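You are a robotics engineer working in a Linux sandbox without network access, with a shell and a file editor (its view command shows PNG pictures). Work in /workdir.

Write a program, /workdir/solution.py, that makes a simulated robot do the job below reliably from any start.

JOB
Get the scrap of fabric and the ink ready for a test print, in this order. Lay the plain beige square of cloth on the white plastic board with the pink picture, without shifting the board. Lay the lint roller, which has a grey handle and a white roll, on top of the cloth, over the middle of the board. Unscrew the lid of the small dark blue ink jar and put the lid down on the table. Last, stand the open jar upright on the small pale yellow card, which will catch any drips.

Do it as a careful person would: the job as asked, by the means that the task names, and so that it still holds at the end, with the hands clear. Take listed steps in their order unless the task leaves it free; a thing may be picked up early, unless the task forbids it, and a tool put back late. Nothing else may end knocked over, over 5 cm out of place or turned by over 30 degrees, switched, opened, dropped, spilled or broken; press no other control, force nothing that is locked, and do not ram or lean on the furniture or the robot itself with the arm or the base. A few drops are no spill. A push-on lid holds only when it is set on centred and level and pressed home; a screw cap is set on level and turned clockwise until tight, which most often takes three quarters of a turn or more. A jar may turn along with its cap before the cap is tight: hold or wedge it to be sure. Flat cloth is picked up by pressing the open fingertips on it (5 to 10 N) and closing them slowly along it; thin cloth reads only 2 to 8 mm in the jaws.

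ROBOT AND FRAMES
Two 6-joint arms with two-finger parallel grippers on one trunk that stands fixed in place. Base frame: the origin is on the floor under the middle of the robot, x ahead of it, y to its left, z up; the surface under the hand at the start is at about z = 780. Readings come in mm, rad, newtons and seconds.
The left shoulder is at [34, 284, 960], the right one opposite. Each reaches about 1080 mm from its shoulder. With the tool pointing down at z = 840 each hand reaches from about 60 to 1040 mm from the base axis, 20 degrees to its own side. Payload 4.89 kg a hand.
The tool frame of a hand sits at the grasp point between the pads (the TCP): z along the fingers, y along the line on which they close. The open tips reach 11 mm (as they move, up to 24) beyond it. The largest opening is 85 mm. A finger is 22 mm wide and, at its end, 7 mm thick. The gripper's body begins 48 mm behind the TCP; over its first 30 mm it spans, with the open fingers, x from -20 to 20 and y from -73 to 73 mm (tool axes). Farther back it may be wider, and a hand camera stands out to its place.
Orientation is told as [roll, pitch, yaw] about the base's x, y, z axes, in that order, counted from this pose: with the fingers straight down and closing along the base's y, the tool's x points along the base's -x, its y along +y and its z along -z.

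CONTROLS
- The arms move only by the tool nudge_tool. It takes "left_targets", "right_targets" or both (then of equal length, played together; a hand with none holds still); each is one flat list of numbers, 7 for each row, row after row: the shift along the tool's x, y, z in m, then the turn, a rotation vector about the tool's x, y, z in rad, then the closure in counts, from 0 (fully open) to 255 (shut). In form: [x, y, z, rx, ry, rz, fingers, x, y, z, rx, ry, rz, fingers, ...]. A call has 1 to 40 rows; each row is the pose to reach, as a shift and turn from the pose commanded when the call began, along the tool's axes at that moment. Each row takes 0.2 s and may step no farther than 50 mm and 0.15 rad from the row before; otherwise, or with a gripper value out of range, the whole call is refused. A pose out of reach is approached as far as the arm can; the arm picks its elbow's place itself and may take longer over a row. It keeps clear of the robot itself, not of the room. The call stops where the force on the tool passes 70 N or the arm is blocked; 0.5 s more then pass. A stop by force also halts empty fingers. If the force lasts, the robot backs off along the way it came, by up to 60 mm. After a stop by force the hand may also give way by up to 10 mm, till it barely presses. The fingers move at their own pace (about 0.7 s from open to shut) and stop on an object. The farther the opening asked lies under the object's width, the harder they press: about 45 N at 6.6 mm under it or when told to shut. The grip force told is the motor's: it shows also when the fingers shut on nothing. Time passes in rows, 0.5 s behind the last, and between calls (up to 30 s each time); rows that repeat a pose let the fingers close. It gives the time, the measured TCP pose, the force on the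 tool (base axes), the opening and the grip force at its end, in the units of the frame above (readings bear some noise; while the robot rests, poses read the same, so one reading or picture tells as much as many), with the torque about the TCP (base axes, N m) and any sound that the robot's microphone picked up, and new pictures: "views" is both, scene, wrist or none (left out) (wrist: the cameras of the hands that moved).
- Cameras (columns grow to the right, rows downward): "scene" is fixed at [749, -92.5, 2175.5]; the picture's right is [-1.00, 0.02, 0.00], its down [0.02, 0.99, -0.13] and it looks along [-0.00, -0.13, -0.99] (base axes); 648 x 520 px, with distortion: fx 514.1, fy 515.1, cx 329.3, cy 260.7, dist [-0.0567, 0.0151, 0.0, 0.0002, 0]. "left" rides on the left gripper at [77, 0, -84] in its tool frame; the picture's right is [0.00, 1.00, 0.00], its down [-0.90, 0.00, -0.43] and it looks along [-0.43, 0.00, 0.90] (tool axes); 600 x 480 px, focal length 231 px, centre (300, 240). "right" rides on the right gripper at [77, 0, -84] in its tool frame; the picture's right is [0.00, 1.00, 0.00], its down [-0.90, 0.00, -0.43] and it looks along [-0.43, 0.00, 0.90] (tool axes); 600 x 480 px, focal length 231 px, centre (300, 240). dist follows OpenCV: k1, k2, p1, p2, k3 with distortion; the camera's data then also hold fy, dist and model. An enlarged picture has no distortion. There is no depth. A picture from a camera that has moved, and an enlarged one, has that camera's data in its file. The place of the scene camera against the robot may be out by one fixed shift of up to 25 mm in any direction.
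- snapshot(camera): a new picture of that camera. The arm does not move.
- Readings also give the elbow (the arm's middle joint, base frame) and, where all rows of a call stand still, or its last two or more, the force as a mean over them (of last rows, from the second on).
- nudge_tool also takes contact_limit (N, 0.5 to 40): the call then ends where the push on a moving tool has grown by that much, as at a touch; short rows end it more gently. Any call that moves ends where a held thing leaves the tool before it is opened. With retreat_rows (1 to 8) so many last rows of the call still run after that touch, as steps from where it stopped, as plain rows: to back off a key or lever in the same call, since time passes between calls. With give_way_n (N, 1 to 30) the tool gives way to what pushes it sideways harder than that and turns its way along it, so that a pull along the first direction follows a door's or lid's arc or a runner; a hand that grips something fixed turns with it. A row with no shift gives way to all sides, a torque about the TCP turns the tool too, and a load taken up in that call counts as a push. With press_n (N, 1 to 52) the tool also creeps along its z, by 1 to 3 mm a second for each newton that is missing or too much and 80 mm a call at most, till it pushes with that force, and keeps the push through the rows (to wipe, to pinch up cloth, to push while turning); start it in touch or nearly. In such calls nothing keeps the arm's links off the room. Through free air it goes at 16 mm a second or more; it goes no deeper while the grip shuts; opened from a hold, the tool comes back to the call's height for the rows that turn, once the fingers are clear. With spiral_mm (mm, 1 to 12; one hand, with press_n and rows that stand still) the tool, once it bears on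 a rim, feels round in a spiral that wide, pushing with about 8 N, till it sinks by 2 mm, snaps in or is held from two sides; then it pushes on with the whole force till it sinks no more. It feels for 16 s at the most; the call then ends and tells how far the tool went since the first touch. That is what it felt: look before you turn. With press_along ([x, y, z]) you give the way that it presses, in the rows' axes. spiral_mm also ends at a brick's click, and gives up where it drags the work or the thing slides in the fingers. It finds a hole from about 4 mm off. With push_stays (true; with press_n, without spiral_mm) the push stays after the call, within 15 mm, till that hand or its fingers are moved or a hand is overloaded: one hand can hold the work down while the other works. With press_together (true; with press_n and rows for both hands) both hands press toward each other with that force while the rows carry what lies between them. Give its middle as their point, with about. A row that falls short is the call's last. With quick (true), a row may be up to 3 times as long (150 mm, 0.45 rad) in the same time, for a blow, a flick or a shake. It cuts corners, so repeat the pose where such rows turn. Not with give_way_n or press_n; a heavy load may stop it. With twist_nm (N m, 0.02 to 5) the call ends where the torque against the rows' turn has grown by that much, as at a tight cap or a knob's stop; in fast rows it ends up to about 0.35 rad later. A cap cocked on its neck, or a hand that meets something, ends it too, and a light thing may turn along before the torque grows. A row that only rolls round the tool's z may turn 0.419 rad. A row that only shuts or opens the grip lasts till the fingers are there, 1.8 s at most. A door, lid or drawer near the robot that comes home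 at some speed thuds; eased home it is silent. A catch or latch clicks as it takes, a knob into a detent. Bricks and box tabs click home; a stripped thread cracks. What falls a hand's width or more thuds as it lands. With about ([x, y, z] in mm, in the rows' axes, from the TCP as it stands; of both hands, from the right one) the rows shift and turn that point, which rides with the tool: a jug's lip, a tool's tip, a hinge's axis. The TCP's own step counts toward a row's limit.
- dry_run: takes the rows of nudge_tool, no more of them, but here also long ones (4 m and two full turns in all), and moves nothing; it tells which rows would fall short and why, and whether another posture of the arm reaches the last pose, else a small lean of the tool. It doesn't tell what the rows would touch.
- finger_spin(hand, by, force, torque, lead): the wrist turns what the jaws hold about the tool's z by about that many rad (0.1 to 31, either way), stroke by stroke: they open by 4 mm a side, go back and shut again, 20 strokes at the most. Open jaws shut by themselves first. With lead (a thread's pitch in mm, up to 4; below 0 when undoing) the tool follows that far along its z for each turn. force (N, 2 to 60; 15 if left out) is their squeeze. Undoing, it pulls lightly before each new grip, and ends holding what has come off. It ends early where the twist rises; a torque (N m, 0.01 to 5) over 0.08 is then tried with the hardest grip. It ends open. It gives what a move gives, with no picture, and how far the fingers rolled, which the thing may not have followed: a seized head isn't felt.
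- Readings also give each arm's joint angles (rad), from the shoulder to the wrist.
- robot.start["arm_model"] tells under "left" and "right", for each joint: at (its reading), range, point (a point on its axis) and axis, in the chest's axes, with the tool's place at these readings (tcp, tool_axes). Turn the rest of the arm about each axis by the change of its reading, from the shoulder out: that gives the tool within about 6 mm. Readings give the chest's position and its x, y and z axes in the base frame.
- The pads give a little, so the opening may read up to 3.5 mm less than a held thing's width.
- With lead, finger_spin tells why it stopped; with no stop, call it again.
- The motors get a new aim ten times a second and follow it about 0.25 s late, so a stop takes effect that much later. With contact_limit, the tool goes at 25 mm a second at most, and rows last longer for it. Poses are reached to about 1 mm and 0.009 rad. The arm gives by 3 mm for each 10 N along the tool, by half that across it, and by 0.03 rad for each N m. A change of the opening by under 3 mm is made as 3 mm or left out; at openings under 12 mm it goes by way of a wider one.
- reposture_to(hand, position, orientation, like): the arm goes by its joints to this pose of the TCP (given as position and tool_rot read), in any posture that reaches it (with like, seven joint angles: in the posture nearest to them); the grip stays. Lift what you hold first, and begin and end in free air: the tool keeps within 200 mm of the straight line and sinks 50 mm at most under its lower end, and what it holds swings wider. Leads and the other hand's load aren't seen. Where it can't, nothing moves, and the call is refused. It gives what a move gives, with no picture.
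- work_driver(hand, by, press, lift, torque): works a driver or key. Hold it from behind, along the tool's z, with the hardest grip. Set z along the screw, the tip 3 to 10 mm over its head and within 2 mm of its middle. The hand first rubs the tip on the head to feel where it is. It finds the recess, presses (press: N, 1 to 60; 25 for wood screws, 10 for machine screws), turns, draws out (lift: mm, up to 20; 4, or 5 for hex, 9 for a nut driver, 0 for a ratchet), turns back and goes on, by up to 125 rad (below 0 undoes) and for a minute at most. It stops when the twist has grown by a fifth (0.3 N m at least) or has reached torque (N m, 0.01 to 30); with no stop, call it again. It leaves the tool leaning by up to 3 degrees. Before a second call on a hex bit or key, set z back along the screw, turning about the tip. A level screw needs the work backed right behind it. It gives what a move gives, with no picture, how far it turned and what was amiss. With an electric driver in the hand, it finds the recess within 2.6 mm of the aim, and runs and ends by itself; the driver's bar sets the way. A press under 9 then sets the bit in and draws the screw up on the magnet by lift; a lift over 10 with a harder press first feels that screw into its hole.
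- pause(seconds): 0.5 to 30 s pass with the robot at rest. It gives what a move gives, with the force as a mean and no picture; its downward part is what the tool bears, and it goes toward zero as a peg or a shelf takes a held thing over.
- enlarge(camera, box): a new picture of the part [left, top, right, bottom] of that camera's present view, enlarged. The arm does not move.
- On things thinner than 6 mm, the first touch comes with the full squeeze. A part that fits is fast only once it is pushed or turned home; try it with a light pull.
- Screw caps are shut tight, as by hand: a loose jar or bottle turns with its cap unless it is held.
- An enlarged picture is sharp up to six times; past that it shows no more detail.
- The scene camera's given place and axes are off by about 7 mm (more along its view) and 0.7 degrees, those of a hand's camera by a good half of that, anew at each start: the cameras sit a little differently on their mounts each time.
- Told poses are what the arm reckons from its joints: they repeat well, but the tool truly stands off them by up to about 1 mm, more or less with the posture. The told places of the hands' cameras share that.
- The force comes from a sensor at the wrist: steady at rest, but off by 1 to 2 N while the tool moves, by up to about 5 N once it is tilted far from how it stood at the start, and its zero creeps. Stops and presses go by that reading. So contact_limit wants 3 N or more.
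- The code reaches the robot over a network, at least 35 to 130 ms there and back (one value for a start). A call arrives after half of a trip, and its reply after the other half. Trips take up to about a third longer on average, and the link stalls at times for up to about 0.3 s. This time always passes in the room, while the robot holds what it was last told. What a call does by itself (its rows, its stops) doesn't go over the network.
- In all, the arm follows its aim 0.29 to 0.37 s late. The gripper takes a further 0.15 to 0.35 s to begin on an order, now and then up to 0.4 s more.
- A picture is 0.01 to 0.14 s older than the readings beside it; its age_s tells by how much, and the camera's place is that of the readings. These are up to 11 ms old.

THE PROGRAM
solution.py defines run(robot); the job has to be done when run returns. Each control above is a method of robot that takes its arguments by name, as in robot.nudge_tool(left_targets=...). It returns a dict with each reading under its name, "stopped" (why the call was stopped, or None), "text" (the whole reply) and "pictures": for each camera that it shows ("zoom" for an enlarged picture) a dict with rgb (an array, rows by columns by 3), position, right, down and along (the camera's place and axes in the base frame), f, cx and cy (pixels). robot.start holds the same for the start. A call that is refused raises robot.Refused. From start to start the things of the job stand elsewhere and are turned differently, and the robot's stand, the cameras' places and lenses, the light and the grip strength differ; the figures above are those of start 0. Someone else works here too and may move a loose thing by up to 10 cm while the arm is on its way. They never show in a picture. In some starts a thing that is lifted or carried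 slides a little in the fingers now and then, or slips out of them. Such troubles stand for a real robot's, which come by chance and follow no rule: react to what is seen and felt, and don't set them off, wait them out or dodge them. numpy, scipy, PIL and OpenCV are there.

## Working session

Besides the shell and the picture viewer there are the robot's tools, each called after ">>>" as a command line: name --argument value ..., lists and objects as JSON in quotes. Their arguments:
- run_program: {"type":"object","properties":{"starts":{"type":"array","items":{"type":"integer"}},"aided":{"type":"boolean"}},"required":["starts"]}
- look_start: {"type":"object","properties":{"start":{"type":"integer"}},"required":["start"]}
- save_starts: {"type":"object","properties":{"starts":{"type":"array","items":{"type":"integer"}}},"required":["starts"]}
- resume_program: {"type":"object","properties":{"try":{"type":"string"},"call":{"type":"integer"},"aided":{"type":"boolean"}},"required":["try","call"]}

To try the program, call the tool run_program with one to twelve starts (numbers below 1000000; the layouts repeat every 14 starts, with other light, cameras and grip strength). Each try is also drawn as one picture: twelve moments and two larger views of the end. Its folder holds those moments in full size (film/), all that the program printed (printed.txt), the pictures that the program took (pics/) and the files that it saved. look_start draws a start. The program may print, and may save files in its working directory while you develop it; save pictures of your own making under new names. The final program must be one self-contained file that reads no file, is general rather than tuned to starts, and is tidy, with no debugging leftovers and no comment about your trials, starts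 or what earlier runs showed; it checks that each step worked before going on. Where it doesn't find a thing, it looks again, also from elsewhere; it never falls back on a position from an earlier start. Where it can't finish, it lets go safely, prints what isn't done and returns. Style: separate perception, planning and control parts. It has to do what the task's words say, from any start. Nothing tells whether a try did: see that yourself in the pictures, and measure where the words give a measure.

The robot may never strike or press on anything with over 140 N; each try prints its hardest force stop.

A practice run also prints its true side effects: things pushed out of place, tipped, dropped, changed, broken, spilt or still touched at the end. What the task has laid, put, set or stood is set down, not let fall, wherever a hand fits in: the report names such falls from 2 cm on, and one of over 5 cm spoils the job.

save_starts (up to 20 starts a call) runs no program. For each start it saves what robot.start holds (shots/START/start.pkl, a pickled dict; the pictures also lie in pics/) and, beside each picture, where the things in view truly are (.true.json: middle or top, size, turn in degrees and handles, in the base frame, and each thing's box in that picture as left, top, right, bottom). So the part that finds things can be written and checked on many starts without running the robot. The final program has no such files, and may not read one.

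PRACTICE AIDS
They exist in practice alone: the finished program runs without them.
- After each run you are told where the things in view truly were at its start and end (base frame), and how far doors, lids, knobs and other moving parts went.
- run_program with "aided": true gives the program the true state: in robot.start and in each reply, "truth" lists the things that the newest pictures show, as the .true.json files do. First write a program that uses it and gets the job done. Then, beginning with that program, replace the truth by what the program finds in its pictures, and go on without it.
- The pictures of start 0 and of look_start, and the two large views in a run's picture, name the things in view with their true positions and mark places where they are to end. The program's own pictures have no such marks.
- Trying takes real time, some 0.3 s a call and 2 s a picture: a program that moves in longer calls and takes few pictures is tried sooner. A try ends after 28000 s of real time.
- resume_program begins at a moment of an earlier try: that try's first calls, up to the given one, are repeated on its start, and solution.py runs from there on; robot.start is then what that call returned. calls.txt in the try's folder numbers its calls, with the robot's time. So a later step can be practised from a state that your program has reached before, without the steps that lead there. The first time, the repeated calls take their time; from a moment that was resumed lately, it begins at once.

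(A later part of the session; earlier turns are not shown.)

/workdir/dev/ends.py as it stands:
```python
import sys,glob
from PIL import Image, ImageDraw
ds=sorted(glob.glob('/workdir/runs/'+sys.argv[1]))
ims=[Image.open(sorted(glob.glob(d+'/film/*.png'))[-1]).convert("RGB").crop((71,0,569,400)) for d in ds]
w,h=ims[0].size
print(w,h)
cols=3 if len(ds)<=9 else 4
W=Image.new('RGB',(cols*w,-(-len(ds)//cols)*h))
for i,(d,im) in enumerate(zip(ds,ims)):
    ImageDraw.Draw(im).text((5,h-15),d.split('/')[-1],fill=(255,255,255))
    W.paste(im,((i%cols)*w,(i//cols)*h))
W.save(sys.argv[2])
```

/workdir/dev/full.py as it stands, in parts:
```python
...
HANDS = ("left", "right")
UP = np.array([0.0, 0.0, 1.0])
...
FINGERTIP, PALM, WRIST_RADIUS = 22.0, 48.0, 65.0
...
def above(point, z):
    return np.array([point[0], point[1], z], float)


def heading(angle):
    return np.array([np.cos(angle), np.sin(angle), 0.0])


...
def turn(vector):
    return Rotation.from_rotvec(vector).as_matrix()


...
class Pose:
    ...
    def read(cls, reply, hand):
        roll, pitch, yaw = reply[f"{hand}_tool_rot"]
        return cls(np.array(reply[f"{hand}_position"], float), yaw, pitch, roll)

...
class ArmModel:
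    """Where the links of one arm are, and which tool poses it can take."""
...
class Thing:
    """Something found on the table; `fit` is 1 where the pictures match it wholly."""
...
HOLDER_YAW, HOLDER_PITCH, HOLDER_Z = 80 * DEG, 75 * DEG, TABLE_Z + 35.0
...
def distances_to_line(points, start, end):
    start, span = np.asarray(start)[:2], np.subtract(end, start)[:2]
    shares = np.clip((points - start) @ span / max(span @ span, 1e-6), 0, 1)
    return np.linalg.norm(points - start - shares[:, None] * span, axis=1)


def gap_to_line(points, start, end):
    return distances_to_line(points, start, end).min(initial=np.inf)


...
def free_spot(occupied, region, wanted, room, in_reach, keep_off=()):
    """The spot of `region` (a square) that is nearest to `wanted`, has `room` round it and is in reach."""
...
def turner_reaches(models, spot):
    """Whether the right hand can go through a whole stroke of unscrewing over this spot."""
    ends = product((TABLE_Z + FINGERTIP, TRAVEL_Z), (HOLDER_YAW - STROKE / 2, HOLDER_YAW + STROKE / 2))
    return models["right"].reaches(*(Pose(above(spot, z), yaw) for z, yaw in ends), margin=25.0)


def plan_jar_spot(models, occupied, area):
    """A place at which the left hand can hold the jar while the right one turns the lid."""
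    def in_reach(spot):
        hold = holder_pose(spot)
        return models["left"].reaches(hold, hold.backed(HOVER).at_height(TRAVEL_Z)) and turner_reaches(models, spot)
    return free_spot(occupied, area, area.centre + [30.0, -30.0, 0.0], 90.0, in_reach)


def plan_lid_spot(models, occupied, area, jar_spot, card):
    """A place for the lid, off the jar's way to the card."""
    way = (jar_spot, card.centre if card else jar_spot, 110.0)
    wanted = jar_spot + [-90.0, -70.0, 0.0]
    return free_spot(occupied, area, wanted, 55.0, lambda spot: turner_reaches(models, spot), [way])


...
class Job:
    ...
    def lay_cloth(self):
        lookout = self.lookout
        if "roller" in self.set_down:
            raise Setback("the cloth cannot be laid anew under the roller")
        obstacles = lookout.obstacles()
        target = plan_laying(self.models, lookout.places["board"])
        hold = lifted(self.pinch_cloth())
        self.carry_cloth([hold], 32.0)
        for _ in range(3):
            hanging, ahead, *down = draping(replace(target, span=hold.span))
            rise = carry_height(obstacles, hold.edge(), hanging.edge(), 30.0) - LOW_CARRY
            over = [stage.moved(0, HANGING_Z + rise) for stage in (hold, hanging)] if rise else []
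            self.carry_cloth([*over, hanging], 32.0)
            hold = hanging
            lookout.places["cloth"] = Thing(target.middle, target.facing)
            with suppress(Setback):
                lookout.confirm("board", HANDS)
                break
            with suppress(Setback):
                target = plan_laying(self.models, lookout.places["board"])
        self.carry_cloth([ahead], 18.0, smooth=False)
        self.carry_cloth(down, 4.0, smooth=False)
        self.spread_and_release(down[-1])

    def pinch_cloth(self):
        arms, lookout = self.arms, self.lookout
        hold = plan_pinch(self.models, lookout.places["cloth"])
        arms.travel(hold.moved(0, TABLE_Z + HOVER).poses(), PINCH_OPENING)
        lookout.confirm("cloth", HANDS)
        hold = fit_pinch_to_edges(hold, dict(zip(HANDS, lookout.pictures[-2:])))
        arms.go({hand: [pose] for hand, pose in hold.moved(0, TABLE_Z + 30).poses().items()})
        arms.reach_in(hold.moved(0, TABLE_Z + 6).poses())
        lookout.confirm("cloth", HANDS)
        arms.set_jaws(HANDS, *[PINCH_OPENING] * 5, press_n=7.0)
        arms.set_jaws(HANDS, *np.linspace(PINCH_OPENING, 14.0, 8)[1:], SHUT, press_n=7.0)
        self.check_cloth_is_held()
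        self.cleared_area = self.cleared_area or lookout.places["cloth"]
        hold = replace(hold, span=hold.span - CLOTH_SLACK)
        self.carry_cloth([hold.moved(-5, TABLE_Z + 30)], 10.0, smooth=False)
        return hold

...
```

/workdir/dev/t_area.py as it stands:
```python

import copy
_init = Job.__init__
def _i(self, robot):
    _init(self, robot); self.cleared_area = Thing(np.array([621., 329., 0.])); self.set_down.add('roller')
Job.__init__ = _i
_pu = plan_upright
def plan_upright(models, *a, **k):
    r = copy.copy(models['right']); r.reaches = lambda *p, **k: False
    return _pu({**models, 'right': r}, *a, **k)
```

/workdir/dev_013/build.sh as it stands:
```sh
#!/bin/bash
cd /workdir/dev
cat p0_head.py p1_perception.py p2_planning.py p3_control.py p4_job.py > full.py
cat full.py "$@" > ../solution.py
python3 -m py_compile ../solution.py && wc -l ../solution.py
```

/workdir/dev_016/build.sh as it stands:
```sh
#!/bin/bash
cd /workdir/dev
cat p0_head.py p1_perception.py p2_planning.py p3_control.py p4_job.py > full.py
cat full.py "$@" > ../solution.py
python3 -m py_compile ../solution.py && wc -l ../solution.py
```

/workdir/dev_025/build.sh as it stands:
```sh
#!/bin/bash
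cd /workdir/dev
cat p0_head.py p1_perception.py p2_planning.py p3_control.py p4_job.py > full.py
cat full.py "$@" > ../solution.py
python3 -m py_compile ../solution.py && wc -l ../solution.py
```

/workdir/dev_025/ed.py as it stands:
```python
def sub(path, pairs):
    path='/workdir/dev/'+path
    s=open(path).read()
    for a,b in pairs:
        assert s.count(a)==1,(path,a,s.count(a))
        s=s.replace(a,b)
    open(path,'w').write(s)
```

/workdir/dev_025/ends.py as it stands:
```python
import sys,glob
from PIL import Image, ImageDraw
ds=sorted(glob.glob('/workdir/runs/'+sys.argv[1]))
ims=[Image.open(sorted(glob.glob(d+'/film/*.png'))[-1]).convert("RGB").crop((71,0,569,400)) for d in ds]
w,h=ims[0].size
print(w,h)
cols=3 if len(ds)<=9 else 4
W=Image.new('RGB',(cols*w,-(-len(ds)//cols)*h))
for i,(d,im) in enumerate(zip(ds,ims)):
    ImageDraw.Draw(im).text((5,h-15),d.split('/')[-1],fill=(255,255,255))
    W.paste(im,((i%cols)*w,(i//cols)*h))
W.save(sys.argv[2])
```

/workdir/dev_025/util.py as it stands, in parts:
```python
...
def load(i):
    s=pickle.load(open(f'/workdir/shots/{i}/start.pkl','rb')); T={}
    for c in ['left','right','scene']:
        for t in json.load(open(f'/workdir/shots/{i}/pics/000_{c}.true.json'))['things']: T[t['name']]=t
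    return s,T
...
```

```bash
cd /workdir/dev; python3 - <<'EOF'
from ed import sub
sub('p2_planning.py',[('''    """A place for the lid, off the jar's way to the card."""
    way = (jar_spot, card.centre if card else jar_spot, 110.0)
    wanted = jar_spot + [-90.0, -70.0, 0.0]
    return free_spot(occupied, area, wanted, 55.0, lambda spot: turner_reaches(models, spot), [way])
''','''    """A place for the lid, away from the hand that holds the jar and off the jar's way to the card."""
    holder = (jar_spot + PALM * heading(HOLDER_YAW), jar_spot + 400 * heading(HOLDER_YAW), 150.0)
    way = (jar_spot, card.centre if card else jar_spot, 110.0)
    abreast = replace(area, centre=np.array([area.centre[0], jar_spot[1], 0.0]))
    wanted = jar_spot + [-90.0, -70.0, 0.0]
    return free_spot(occupied, abreast, wanted, 55.0, lambda spot: turner_reaches(models, spot), [holder, way])
''')])
sub('p4_job.py',[('''        self.cleared_area = self.cleared_area or lookout.places["cloth"]
        hold = replace''','''        hold = replace'''),
('''        obstacles = lookout.obstacles()
        target = plan_laying''','''        self.cleared_area = self.cleared_area or lookout.places["cloth"]
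        obstacles = lookout.obstacles()
        target = plan_laying''')])
EOF
./build.sh dbg.py t_area.py; awk 'length>120' full.py
cat > /tmp/h.py <<'EOF'
import sys; sys.path.insert(0,'/workdir/dev')
exec(open('/workdir/dev/full.py').read())
from util import load
O={}; exec(open('/workdir/dev_016/full.py').read(),O)
for i in range(14):
  s,T=load(i); M={h:ArmModel(s,h) for h in HANDS}
  b=above(T['plastic board']['centre'],0); by=np.radians(T['plastic board']['yaw']+90)
  occ=np.array([(b+turn(UP*by)@[x,y,0])[:2] for x in np.arange(-204,205,8) for y in np.arange(-143,144,8)])
  c=above(T['calico square']['centre'],0); card=Thing(above(T['swatch card']['centre'],0))
  for d in ([0,0,0],[100,0,0],[70,70,0],[0,100,0],[0,-100,0],[70,-70,0]):
    area=Thing(c+d); j=plan_jar_spot(M,occ,area); l=plan_lid_spot(M,occ,area,j,card)
    hd=distances_to_line(l[None,:2],j+48*heading(HOLDER_YAW),j+400*heading(HOLDER_YAW))[0]; wy=distances_to_line(l[None,:2],j,card.centre)[0]; g=gap_to_line(occ,l,l)
    if not any(d) or hd<148 or wy<105 or g<52: print(i,d,j[:2].round(),l[:2].round(),'holder',round(hd),'way',round(wy),'board',round(g),'old',O['plan_lid_spot'](occ,area,O['plan_jar_spot'](occ,area),card)[:2].round())
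EOF
python3 /tmp/h.py
```

```text
1372 ../solution.py
0 [0, 0, 0] [580. 130.] [483.  63.] holder 155 way 118 board 219 old [493.  62.]
1 [0, 0, 0] [530. 130.] [433.  63.] holder 155 way 118 board 177 old [443.  62.]
2 [0, 0, 0] [480. 130.] [383.  63.] holder 155 way 118 board 91 old [393.  62.]
3 [0, 0, 0] [580. 230.] [483. 162.] holder 155 way 118 board 186 old [493. 162.]
4 [0, 0, 0] [530. 180.] [433. 113.] holder 155 way 118 board 266 old [443. 112.]
5 [0, 0, 0] [580. 180.] [483. 113.] holder 155 way 118 board 119 old [493. 112.]
6 [0, 0, 0] [580. 130.] [483.  63.] holder 155 way 118 board 115 old [493.  62.]
7 [0, 0, 0] [530. 130.] [433.  63.] holder 155 way 118 board 133 old [443.  62.]
8 [0, 0, 0] [480. 130.] [383.  63.] holder 155 way 118 board 65 old [393.  62.]
9 [0, 0, 0] [580. 130.] [483.  63.] holder 155 way 118 board 164 old [493.  62.]
10 [0, 0, 0] [530. 180.] [433. 113.] holder 155 way 118 board 209 old [443. 112.]
11 [0, 0, 0] [480. 180.] [383. 113.] holder 155 way 118 board 167 old [393. 112.]
12 [0, 0, 0] [530. 180.] [433. 113.] holder 155 way 118 board 147 old [443. 112.]
13 [0, 0, 0] [580. 180.] [483. 113.] holder 155 way 118 board 259 old [493. 112.]
```

>>> resume_program --try "028_start499999" --call 43 --aided true

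```text
start 499999: the program ran to its end; ended at 353 s after 101 calls; force stops 0; side effects: none; picture: runs/032_start499999/film.png
truly, at the start (base frame, mm): calico square middle [551.0, 259.0, 781.0], its own corners [[396.0, 418.0, 781.0], [394.0, 115.0, 781.0], [697.0, 106.0, 781.0], [699.0, 409.0, 781.0]], 100% lying open; plastic board middle [560.0, -162.0, 781.0], turned -91.0 degrees; lint roller middle [1072.0, -136.0, 806.0], turned 153.0 degrees; ink jar middle [760.0, 69.0, 819.0], turned -90.0 degrees; side table top [854.0, -111.0, 780.0], turned -90.0 degrees; swatch card middle [823.0, 220.0, 781.0], turned -119.0 degrees; ink jar lid middle [760.0, 69.0, 854.0], turned -90.0 degrees; mixing cup middle [916.0, 380.0, 828.0], turned -90.0 degrees
truly, at the end (base frame, mm): calico square middle [551.0, -171.0, 783.0], its own corners [[400.0, -11.0, 782.0], [396.0, -313.0, 782.0], [670.0, -320.0, 782.0], [704.0, -30.0, 782.0]], 100% lying open; plastic board middle [560.0, -162.0, 781.0], turned -91.0 degrees; lint roller middle [556.0, -165.0, 808.0], turned 153.0 degrees; ink jar middle [825.0, 221.0, 820.0], turned -106.0 degrees; side table top [854.0, -111.0, 780.0], turned -90.0 degrees; swatch card middle [823.0, 220.0, 781.0], turned -119.0 degrees; stained rag middle [686.0, -597.0, 788.0], its own corners [[508.0, -538.0, 781.0], [603.0, -758.0, 781.0], [863.0, -640.0, 781.0], [757.0, -429.0, 782.0]], 71% lying open
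The job is done.
```

```bash
cd /workdir; grep "put_lid_down\|take_lid_off/release" runs/032_start499999/log.txt | cut -c1-170; cd dev; ./build.sh; cmp full.py ../solution.py; python3 -m pyflakes full.py 2>&1 | head; python3 - <<'EOF'
import re,ast
s=open('/workdir/solution.py').read()
t=ast.parse(s)
names=[n.name for n in ast.walk(t) if isinstance(n,(ast.FunctionDef,ast.ClassDef))]+[x.id for n in ast.walk(t) if isinstance(n,ast.Assign) for tg in n.targets for x in ast.walk(tg) if isinstance(x,ast.Name) and x.id.isupper()]
print([n for n in set(names) if len(re.findall(r'\b'+n+r'\b',s))<2])
EOF
cp -r /workdir/dev /workdir/dev_033
```

```text
53 t=251.6 work_through/take_lid_off/put_lid_down {'contact_limit': 9.0} |r [610.5, 252.2, 890.7] rpy[0, 0, 110] F[-0.6, 0.0, 0.0] w52.0 g46.5 
54 t=254.8 work_through/take_lid_off/put_lid_down  |r [524.9, 174.9, 827.2] rpy[0, 0, 110] F[-0.4, -0.1, 0.5] w52.0 g46.0 
55 t=258.0 take_lid_off/put_lid_down/touch_down {'contact_limit': 4.0} |r [524.0, 174.7, 800.1] rpy[0, 0, 110] F[-0.1, 0.3, 1.1] w52.0 g46.1 ["stopped in row 13 (right ha
56 t=259.9 put_lid_down/release/set_jaws  |r [524.5, 175.0, 799.9] rpy[0, 0, 110] F[-0.5, 0.2, 0.7] w76.2 g0.1 
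57 t=261.4 put_lid_down/release/withdraw  |r [525.5, 174.5, 900.2] rpy[0, 0, 110] F[0.1, 0.0, -0.1] w76.2 g0.0 
58 t=262.9 take_lid_off/release/set_jaws  |l [612.6, 257.4, 815.7] rpy[0, 75, 80] F[-0.5, -2.4, 0.3] w85.3 g0.0 
59 t=264.4 take_lid_off/release/withdraw  |l [629.7, 351.9, 841.8] rpy[0, 75, 79] F[-0.9, -2.6, -0.2] w85.3 g0.0 
1321 ../solution.py
python3.13: No module named pyflakes
[]
```

>>> run_program --starts '[600000,600001,600002,600003,600004,600005,600006,600007,600008,600009,600010,600011]'

```text
start 600000: the program ran to its end; ended at 320 s after 130 calls; force stops 0; side effects: none; picture: runs/033_start600000/film.png
truly, at the start (base frame, mm): calico square middle [451.0, 159.0, 781.0], its own corners [[296.0, 318.0, 781.0], [294.0, 15.0, 781.0], [597.0, 7.0, 781.0], [599.0, 309.0, 781.0]], 100% lying open; plastic board middle [464.0, -223.0, 781.0], turned -170.0 degrees; lint roller middle [929.0, -205.0, 806.0], turned -58.0 degrees; ink jar middle [694.0, 0.0, 819.0], turned -90.0 degrees; side table top [754.0, -211.0, 780.0], turned -90.0 degrees; swatch card middle [695.0, 333.0, 781.0], turned 110.0 degrees; ink jar lid middle [694.0, 0.0, 854.0], turned -90.0 degrees
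truly, at the end (base frame, mm): calico square middle [459.0, -229.0, 783.0], its own corners [[279.0, -102.0, 781.0], [334.0, -399.0, 781.0], [624.0, -348.0, 782.0], [571.0, -56.0, 782.0]], 100% lying open; plastic board middle [464.0, -223.0, 781.0], turned -170.0 degrees; lint roller middle [460.0, -217.0, 808.0], turned -56.0 degrees; ink jar middle [697.0, 334.0, 820.0], turned -103.0 degrees; side table top [754.0, -211.0, 780.0], turned -90.0 degrees; swatch card middle [695.0, 333.0, 781.0], turned 110.0 degrees; stained rag middle [586.0, -697.0, 788.0], its own corners [[408.0, -638.0, 781.0], [503.0, -858.0, 781.0], [763.0, -740.0, 781.0], [657.0, -529.0, 782.0]], 71% lying open
The job is done.

start 600001: the program ran to its end; ended at 394 s after 160 calls; force stops 0; side effects: none; picture: runs/033_start600001/film.png
truly, at the start (base frame, mm): calico square middle [551.0, 259.0, 781.0], its own corners [[396.0, 418.0, 781.0], [394.0, 115.0, 781.0], [697.0, 106.0, 781.0], [699.0, 409.0, 781.0]], 100% lying open; plastic board middle [560.0, -162.0, 781.0], turned -91.0 degrees; lint roller middle [1072.0, -136.0, 806.0], turned 153.0 degrees; ink jar middle [760.0, 69.0, 819.0], turned -90.0 degrees; side table top [854.0, -111.0, 780.0], turned -90.0 degrees; swatch card middle [823.0, 220.0, 781.0], turned -119.0 degrees; ink jar lid middle [760.0, 69.0, 854.0], turned -90.0 degrees; mixing cup middle [916.0, 380.0, 828.0], turned -90.0 degrees
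truly, at the end (base frame, mm): calico square middle [547.0, -152.0, 782.0], its own corners [[403.0, 15.0, 781.0], [385.0, -286.0, 782.0], [675.0, -310.0, 786.0], [704.0, -18.0, 782.0]], 100% lying open; plastic board middle [560.0, -162.0, 781.0], turned -91.0 degrees; lint roller middle [552.0, -158.0, 808.0], turned 152.0 degrees; ink jar middle [824.0, 213.0, 820.0], turned -105.0 degrees; side table top [854.0, -111.0, 780.0], turned -90.0 degrees; swatch card middle [823.0, 220.0, 781.0], turned -119.0 degrees; stained rag middle [686.0, -597.0, 788.0], its own corners [[508.0, -538.0, 781.0], [603.0, -758.0, 781.0], [863.0, -640.0, 781.0], [757.0, -429.0, 782.0]], 71% lying open
Setback (lay the cloth on the board): the cloth is no longer where it was
Setback (lay the roller on the cloth): stopped in row 8 (right hand): the held thing left the tool; the commanded pose is now the measured one
The job is done.

start 600002: the program ran to its end; ended at 323 s after 134 calls; force stops 0; side effects: none; picture: runs/033_start600002/film.png
truly, at the start (base frame, mm): calico square middle [501.0, 209.0, 781.0], its own corners [[346.0, 368.0, 781.0], [344.0, 65.0, 781.0], [647.0, 57.0, 781.0], [649.0, 359.0, 781.0]], 100% lying open; plastic board middle [559.0, -300.0, 781.0], turned -94.0 degrees; lint roller middle [949.0, -235.0, 806.0], turned 169.0 degrees; ink jar middle [744.0, 34.0, 819.0], turned -90.0 degrees; side table top [804.0, -161.0, 780.0], turned -90.0 degrees; swatch card middle [798.0, 212.0, 781.0], turned -7.0 degrees; ink jar lid middle [744.0, 34.0, 854.0], turned -90.0 degrees; mixing cup middle [900.0, 345.0, 828.0], turned -90.0 degrees
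truly, at the end (base frame, mm): calico square middle [576.0, -290.0, 783.0], its own corners [[449.0, -111.0, 781.0], [403.0, -409.0, 782.0], [691.0, -460.0, 782.0], [738.0, -165.0, 782.0]], 100% lying open; plastic board middle [559.0, -300.0, 781.0], turned -94.0 degrees; lint roller middle [570.0, -295.0, 807.0], turned 170.0 degrees; ink jar middle [799.0, 209.0, 820.0], turned -98.0 degrees; side table top [804.0, -161.0, 780.0], turned -90.0 degrees; swatch card middle [798.0, 212.0, 781.0], turned -7.0 degrees; stained rag middle [636.0, -647.0, 788.0], its own corners [[458.0, -588.0, 781.0], [553.0, -808.0, 781.0], [813.0, -690.0, 781.0], [707.0, -479.0, 782.0]], 71% lying open
The job is done.

start 600003: the program ran to its end; ended at 318 s after 133 calls; force stops 0; side effects: none; picture: runs/033_start600003/film.png
truly, at the start (base frame, mm): calico square middle [551.0, 209.0, 781.0], its own corners [[396.0, 368.0, 781.0], [394.0, 65.0, 781.0], [697.0, 56.0, 781.0], [699.0, 359.0, 781.0]], 100% lying open; plastic board middle [634.0, -143.0, 781.0], turned -90.0 degrees; lint roller middle [975.0, -207.0, 806.0], turned 26.0 degrees; ink jar middle [794.0, 67.0, 819.0], turned -90.0 degrees; side table top [854.0, -161.0, 780.0], turned -90.0 degrees; swatch card middle [792.0, 289.0, 781.0], turned -166.0 degrees; ink jar lid middle [794.0, 67.0, 854.0], turned -90.0 degrees; mixing cup middle [950.0, 378.0, 828.0], turned -90.0 degrees
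truly, at the end (base frame, mm): calico square middle [634.0, -143.0, 783.0], its own corners [[476.0, 12.0, 782.0], [481.0, -290.0, 782.0], [778.0, -289.0, 782.0], [777.0, 7.0, 782.0]], 100% lying open; plastic board middle [634.0, -143.0, 781.0], turned -90.0 degrees; lint roller middle [619.0, -150.0, 808.0], turned 26.0 degrees; ink jar middle [794.0, 288.0, 820.0], turned -99.0 degrees; side table top [854.0, -161.0, 780.0], turned -90.0 degrees; swatch card middle [792.0, 289.0, 781.0], turned -166.0 degrees; stained rag middle [686.0, -647.0, 788.0], its own corners [[508.0, -588.0, 781.0], [603.0, -808.0, 781.0], [863.0, -690.0, 781.0], [757.0, -479.0, 782.0]], 71% lying open
The job is done.

start 600004: the program ran to its end; ended at 303 s after 131 calls; force stops 0; side effects: none; picture: runs/033_start600004/film.png
truly, at the start (base frame, mm): calico square middle [551.0, 159.0, 781.0], its own corners [[396.0, 318.0, 781.0], [394.0, 15.0, 781.0], [697.0, 6.0, 781.0], [699.0, 309.0, 781.0]], 100% lying open; plastic board middle [560.0, -225.0, 781.0], turned 75.0 degrees; lint roller middle [950.0, -216.0, 806.0], turned -128.0 degrees; ink jar middle [794.0, 24.0, 819.0], turned -90.0 degrees; side table top [854.0, -211.0, 780.0], turned -90.0 degrees; swatch card middle [787.0, 291.0, 781.0], turned -90.0 degrees; ink jar lid middle [794.0, 24.0, 854.0], turned -90.0 degrees
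truly, at the end (base frame, mm): calico square middle [559.0, -225.0, 783.0], its own corners [[447.0, -35.0, 782.0], [376.0, -329.0, 782.0], [663.0, -404.0, 782.0], [737.0, -116.0, 782.0]], 100% lying open; plastic board middle [560.0, -225.0, 781.0], turned 75.0 degrees; lint roller middle [566.0, -211.0, 808.0], turned -128.0 degrees; ink jar middle [787.0, 293.0, 820.0], turned -99.0 degrees; side table top [854.0, -211.0, 780.0], turned -90.0 degrees; swatch card middle [787.0, 291.0, 781.0], turned -90.0 degrees; stained rag middle [686.0, -697.0, 788.0], its own corners [[508.0, -638.0, 781.0], [603.0, -858.0, 781.0], [863.0, -740.0, 781.0], [757.0, -529.0, 782.0]], 71% lying open
The job is done.

start 600005: the program ran to its end; ended at 313 s after 130 calls; force stops 0; side effects: none; picture: runs/033_start600005/film.png
truly, at the start (base frame, mm): calico square middle [501.0, 159.0, 781.0], its own corners [[346.0, 318.0, 781.0], [344.0, 15.0, 781.0], [647.0, 7.0, 781.0], [649.0, 309.0, 781.0]], 100% lying open; plastic board middle [605.0, -266.0, 781.0], turned 73.0 degrees; lint roller middle [1031.0, -284.0, 806.0], turned 175.0 degrees; ink jar middle [744.0, 22.0, 819.0], turned -90.0 degrees; side table top [804.0, -211.0, 780.0], turned -90.0 degrees; swatch card middle [749.0, 320.0, 781.0], turned 57.0 degrees; ink jar lid middle [744.0, 22.0, 854.0], turned -90.0 degrees
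truly, at the end (base frame, mm): calico square middle [604.0, -271.0, 784.0], its own corners [[510.0, -77.0, 782.0], [416.0, -363.0, 782.0], [697.0, -449.0, 782.0], [780.0, -174.0, 782.0]], 97% lying open; plastic board middle [605.0, -266.0, 781.0], turned 73.0 degrees; lint roller middle [610.0, -273.0, 808.0], turned 175.0 degrees; ink jar middle [753.0, 326.0, 820.0], turned -103.0 degrees; side table top [804.0, -211.0, 780.0], turned -90.0 degrees; swatch card middle [749.0, 320.0, 781.0], turned 57.0 degrees; stained rag middle [636.0, -697.0, 788.0], its own corners [[458.0, -638.0, 781.0], [553.0, -858.0, 781.0], [813.0, -740.0, 781.0], [707.0, -529.0, 782.0]], 71% lying open
The job is done.

start 600006: the program ran to its end; ended at 301 s after 130 calls; force stops 0; side effects: none; picture: runs/033_start600006/film.png
truly, at the start (base frame, mm): calico square middle [451.0, 159.0, 781.0], its own corners [[296.0, 318.0, 781.0], [294.0, 15.0, 781.0], [597.0, 7.0, 781.0], [599.0, 309.0, 781.0]], 100% lying open; plastic board middle [471.0, -210.0, 781.0], turned -2.0 degrees; lint roller middle [829.0, -173.0, 806.0], turned -15.0 degrees; ink jar middle [694.0, -5.0, 819.0], turned -90.0 degrees; side table top [754.0, -211.0, 780.0], turned -90.0 degrees; swatch card middle [714.0, 209.0, 781.0], turned 172.0 degrees; ink jar lid middle [694.0, -5.0, 854.0], turned -90.0 degrees; mixing cup middle [850.0, 306.0, 828.0], turned -90.0 degrees
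truly, at the end (base frame, mm): calico square middle [467.0, -204.0, 783.0], its own corners [[318.0, -42.0, 782.0], [310.0, -344.0, 782.0], [594.0, -355.0, 782.0], [617.0, -62.0, 782.0]], 100% lying open; plastic board middle [471.0, -210.0, 781.0], turned -2.0 degrees; lint roller middle [452.0, -206.0, 808.0], turned -16.0 degrees; ink jar middle [716.0, 209.0, 820.0], turned -103.0 degrees; side table top [754.0, -211.0, 780.0], turned -90.0 degrees; swatch card middle [714.0, 209.0, 781.0], turned 172.0 degrees; stained rag middle [586.0, -697.0, 788.0], its own corners [[408.0, -638.0, 781.0], [503.0, -858.0, 781.0], [763.0, -740.0, 781.0], [657.0, -529.0, 782.0]], 71% lying open
The job is done.

start 600007: the program ran to its end; ended at 300 s after 131 calls; force stops 0; side effects: none; picture: runs/033_start600007/film.png
truly, at the start (base frame, mm): calico square middle [551.0, 159.0, 781.0], its own corners [[396.0, 318.0, 781.0], [394.0, 15.0, 781.0], [697.0, 6.0, 781.0], [699.0, 309.0, 781.0]], 100% lying open; plastic board middle [531.0, -236.0, 781.0], turned -87.0 degrees; lint roller middle [914.0, -292.0, 806.0], turned -5.0 degrees; ink jar middle [794.0, -7.0, 819.0], turned -90.0 degrees; side table top [854.0, -211.0, 780.0], turned -90.0 degrees; swatch card middle [799.0, 212.0, 781.0], turned -11.0 degrees; stained rag middle [686.0, -697.0, 788.0], its own corners [[508.0, -638.0, 781.0], [603.0, -858.0, 781.0], [863.0, -740.0, 781.0], [757.0, -529.0, 782.0]], 71% lying open; ink jar lid middle [794.0, -7.0, 854.0], turned -90.0 degrees
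truly, at the end (base frame, mm): calico square middle [537.0, -234.0, 782.0], its own corners [[372.0, -86.0, 782.0], [391.0, -388.0, 782.0], [694.0, -374.0, 782.0], [671.0, -77.0, 782.0]], 100% lying open; plastic board middle [531.0, -236.0, 781.0], turned -87.0 degrees; lint roller middle [521.0, -230.0, 808.0], turned -5.0 degrees; ink jar middle [798.0, 213.0, 820.0], turned -98.0 degrees; side table top [854.0, -211.0, 780.0], turned -90.0 degrees; swatch card middle [799.0, 212.0, 781.0], turned -11.0 degrees; stained rag middle [686.0, -697.0, 788.0], its own corners [[508.0, -638.0, 781.0], [603.0, -858.0, 781.0], [863.0, -740.0, 781.0], [757.0, -529.0, 782.0]], 71% lying open
The job is done.

start 600008: the program ran to its end; ended at 302 s after 131 calls; force stops 0; side effects: none; picture: runs/033_start600008/film.png
truly, at the start (base frame, mm): calico square middle [501.0, 209.0, 781.0], its own corners [[346.0, 368.0, 781.0], [344.0, 65.0, 781.0], [647.0, 57.0, 781.0], [649.0, 359.0, 781.0]], 100% lying open; plastic board middle [527.0, -254.0, 781.0], turned 83.0 degrees; lint roller middle [925.0, -209.0, 806.0], turned -153.0 degrees; ink jar middle [722.0, 19.0, 819.0], turned -90.0 degrees; side table top [804.0, -161.0, 780.0], turned -90.0 degrees; swatch card middle [797.0, 174.0, 781.0], turned 15.0 degrees; ink jar lid middle [722.0, 19.0, 854.0], turned -90.0 degrees; mixing cup middle [877.0, 330.0, 828.0], turned -90.0 degrees
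truly, at the end (base frame, mm): calico square middle [525.0, -259.0, 782.0], its own corners [[390.0, -85.0, 782.0], [355.0, -386.0, 782.0], [654.0, -422.0, 782.0], [683.0, -127.0, 782.0]], 100% lying open; plastic board middle [527.0, -254.0, 781.0], turned 83.0 degrees; lint roller middle [530.0, -256.0, 807.0], turned -155.0 degrees; ink jar middle [797.0, 178.0, 820.0], turned -96.0 degrees; side table top [804.0, -161.0, 780.0], turned -90.0 degrees; swatch card middle [797.0, 174.0, 781.0], turned 15.0 degrees; stained rag middle [636.0, -647.0, 788.0], its own corners [[458.0, -588.0, 781.0], [553.0, -808.0, 781.0], [813.0, -690.0, 781.0], [707.0, -479.0, 782.0]], 71% lying open
The job is done.

start 600009: the program ran to its end; ended at 323 s after 142 calls; force stops 0; side effects: none; picture: runs/033_start600009/film.png
truly, at the start (base frame, mm): calico square middle [451.0, 209.0, 781.0], its own corners [[296.0, 368.0, 781.0], [294.0, 65.0, 781.0], [597.0, 57.0, 781.0], [599.0, 359.0, 781.0]], 100% lying open; plastic board middle [512.0, -191.0, 781.0], turned -90.0 degrees; lint roller middle [857.0, -169.0, 806.0], turned -16.0 degrees; ink jar middle [672.0, 19.0, 819.0], turned -90.0 degrees; side table top [754.0, -161.0, 780.0], turned -90.0 degrees; swatch card middle [738.0, 181.0, 781.0], turned -121.0 degrees; ink jar lid middle [672.0, 19.0, 854.0], turned -90.0 degrees; mixing cup middle [828.0, 330.0, 828.0], turned -90.0 degrees
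truly, at the end (base frame, mm): calico square middle [519.0, -192.0, 783.0], its own corners [[362.0, -37.0, 782.0], [365.0, -337.0, 782.0], [666.0, -338.0, 782.0], [664.0, -42.0, 782.0]], 100% lying open; plastic board middle [512.0, -191.0, 781.0], turned -90.0 degrees; lint roller middle [505.0, -191.0, 808.0], turned -16.0 degrees; ink jar middle [740.0, 185.0, 820.0], turned -100.0 degrees; side table top [754.0, -161.0, 780.0], turned -90.0 degrees; swatch card middle [738.0, 181.0, 781.0], turned -121.0 degrees; stained rag middle [586.0, -647.0, 788.0], its own corners [[408.0, -588.0, 781.0], [503.0, -808.0, 781.0], [763.0, -690.0, 781.0], [657.0, -479.0, 782.0]], 71% lying open
Setback (lay the roller on the cloth): stopped in row 10 (right hand): the held thing left the tool; the commanded pose is now the measured one
The job is done.

start 600010: the program ran to its end; ended at 319 s after 137 calls; force stops 0; side effects: none; picture: runs/033_start600010/film.png
truly, at the start (base frame, mm): calico square middle [501.0, 209.0, 781.0], its own corners [[346.0, 368.0, 781.0], [344.0, 65.0, 781.0], [647.0, 57.0, 781.0], [649.0, 359.0, 781.0]], 100% lying open; plastic board middle [556.0, -256.0, 781.0], turned 62.0 degrees; lint roller middle [1028.0, -162.0, 806.0], turned -7.0 degrees; ink jar middle [744.0, 55.0, 819.0], turned -90.0 degrees; side table top [804.0, -161.0, 780.0], turned -90.0 degrees; swatch card middle [767.0, 198.0, 781.0], turned 21.0 degrees; ink jar lid middle [744.0, 55.0, 854.0], turned -90.0 degrees
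truly, at the end (base frame, mm): calico square middle [555.0, -263.0, 782.0], its own corners [[492.0, -51.0, 782.0], [350.0, -318.0, 782.0], [612.0, -460.0, 782.0], [754.0, -201.0, 782.0]], 100% lying open; plastic board middle [556.0, -256.0, 781.0], turned 62.0 degrees; lint roller middle [555.0, -260.0, 808.0], turned -9.0 degrees; ink jar middle [772.0, 200.0, 820.0], turned -103.0 degrees; side table top [804.0, -161.0, 780.0], turned -90.0 degrees; swatch card middle [767.0, 198.0, 781.0], turned 21.0 degrees; stained rag middle [636.0, -647.0, 788.0], its own corners [[458.0, -588.0, 781.0], [553.0, -808.0, 781.0], [813.0, -690.0, 781.0], [707.0, -479.0, 782.0]], 71% lying open
Setback (lay the roller on the cloth): the roller is no longer where it was
The job is done.

start 600011: the program ran to its end; ended at 309 s after 131 calls; force stops 0; side effects: none; picture: runs/033_start600011/film.png
truly, at the start (base frame, mm): calico square middle [551.0, 209.0, 781.0], its own corners [[396.0, 368.0, 781.0], [394.0, 65.0, 781.0], [697.0, 56.0, 781.0], [699.0, 359.0, 781.0]], 100% lying open; plastic board middle [663.0, -283.0, 781.0], turned -90.0 degrees; lint roller middle [722.0, -64.0, 806.0], turned 27.0 degrees; ink jar middle [794.0, 61.0, 819.0], turned -90.0 degrees; side table top [854.0, -161.0, 780.0], turned -90.0 degrees; swatch card middle [862.0, 262.0, 781.0], turned 0.0 degrees; ink jar lid middle [794.0, 61.0, 854.0], turned -90.0 degrees; mixing cup middle [950.0, 372.0, 828.0], turned -90.0 degrees
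truly, at the end (base frame, mm): calico square middle [669.0, -278.0, 784.0], its own corners [[520.0, -120.0, 781.0], [516.0, -421.0, 782.0], [813.0, -421.0, 782.0], [812.0, -133.0, 782.0]], 98% lying open; plastic board middle [663.0, -283.0, 781.0], turned -90.0 degrees; lint roller middle [658.0, -279.0, 807.0], turned 30.0 degrees; ink jar middle [866.0, 263.0, 820.0], turned -97.0 degrees; side table top [854.0, -161.0, 780.0], turned -90.0 degrees; swatch card middle [862.0, 262.0, 781.0], turned 0.0 degrees; stained rag middle [686.0, -647.0, 788.0], its own corners [[508.0, -588.0, 781.0], [603.0, -808.0, 781.0], [863.0, -690.0, 781.0], [757.0, -479.0, 782.0]], 71% lying open
The job is done.
```

```bash
cd /workdir/dev; python3 ends.py '033_*' /tmp/e33.png; python3 ends.py '020_*' /tmp/e20.png
```

```text
498 400
498 400
```

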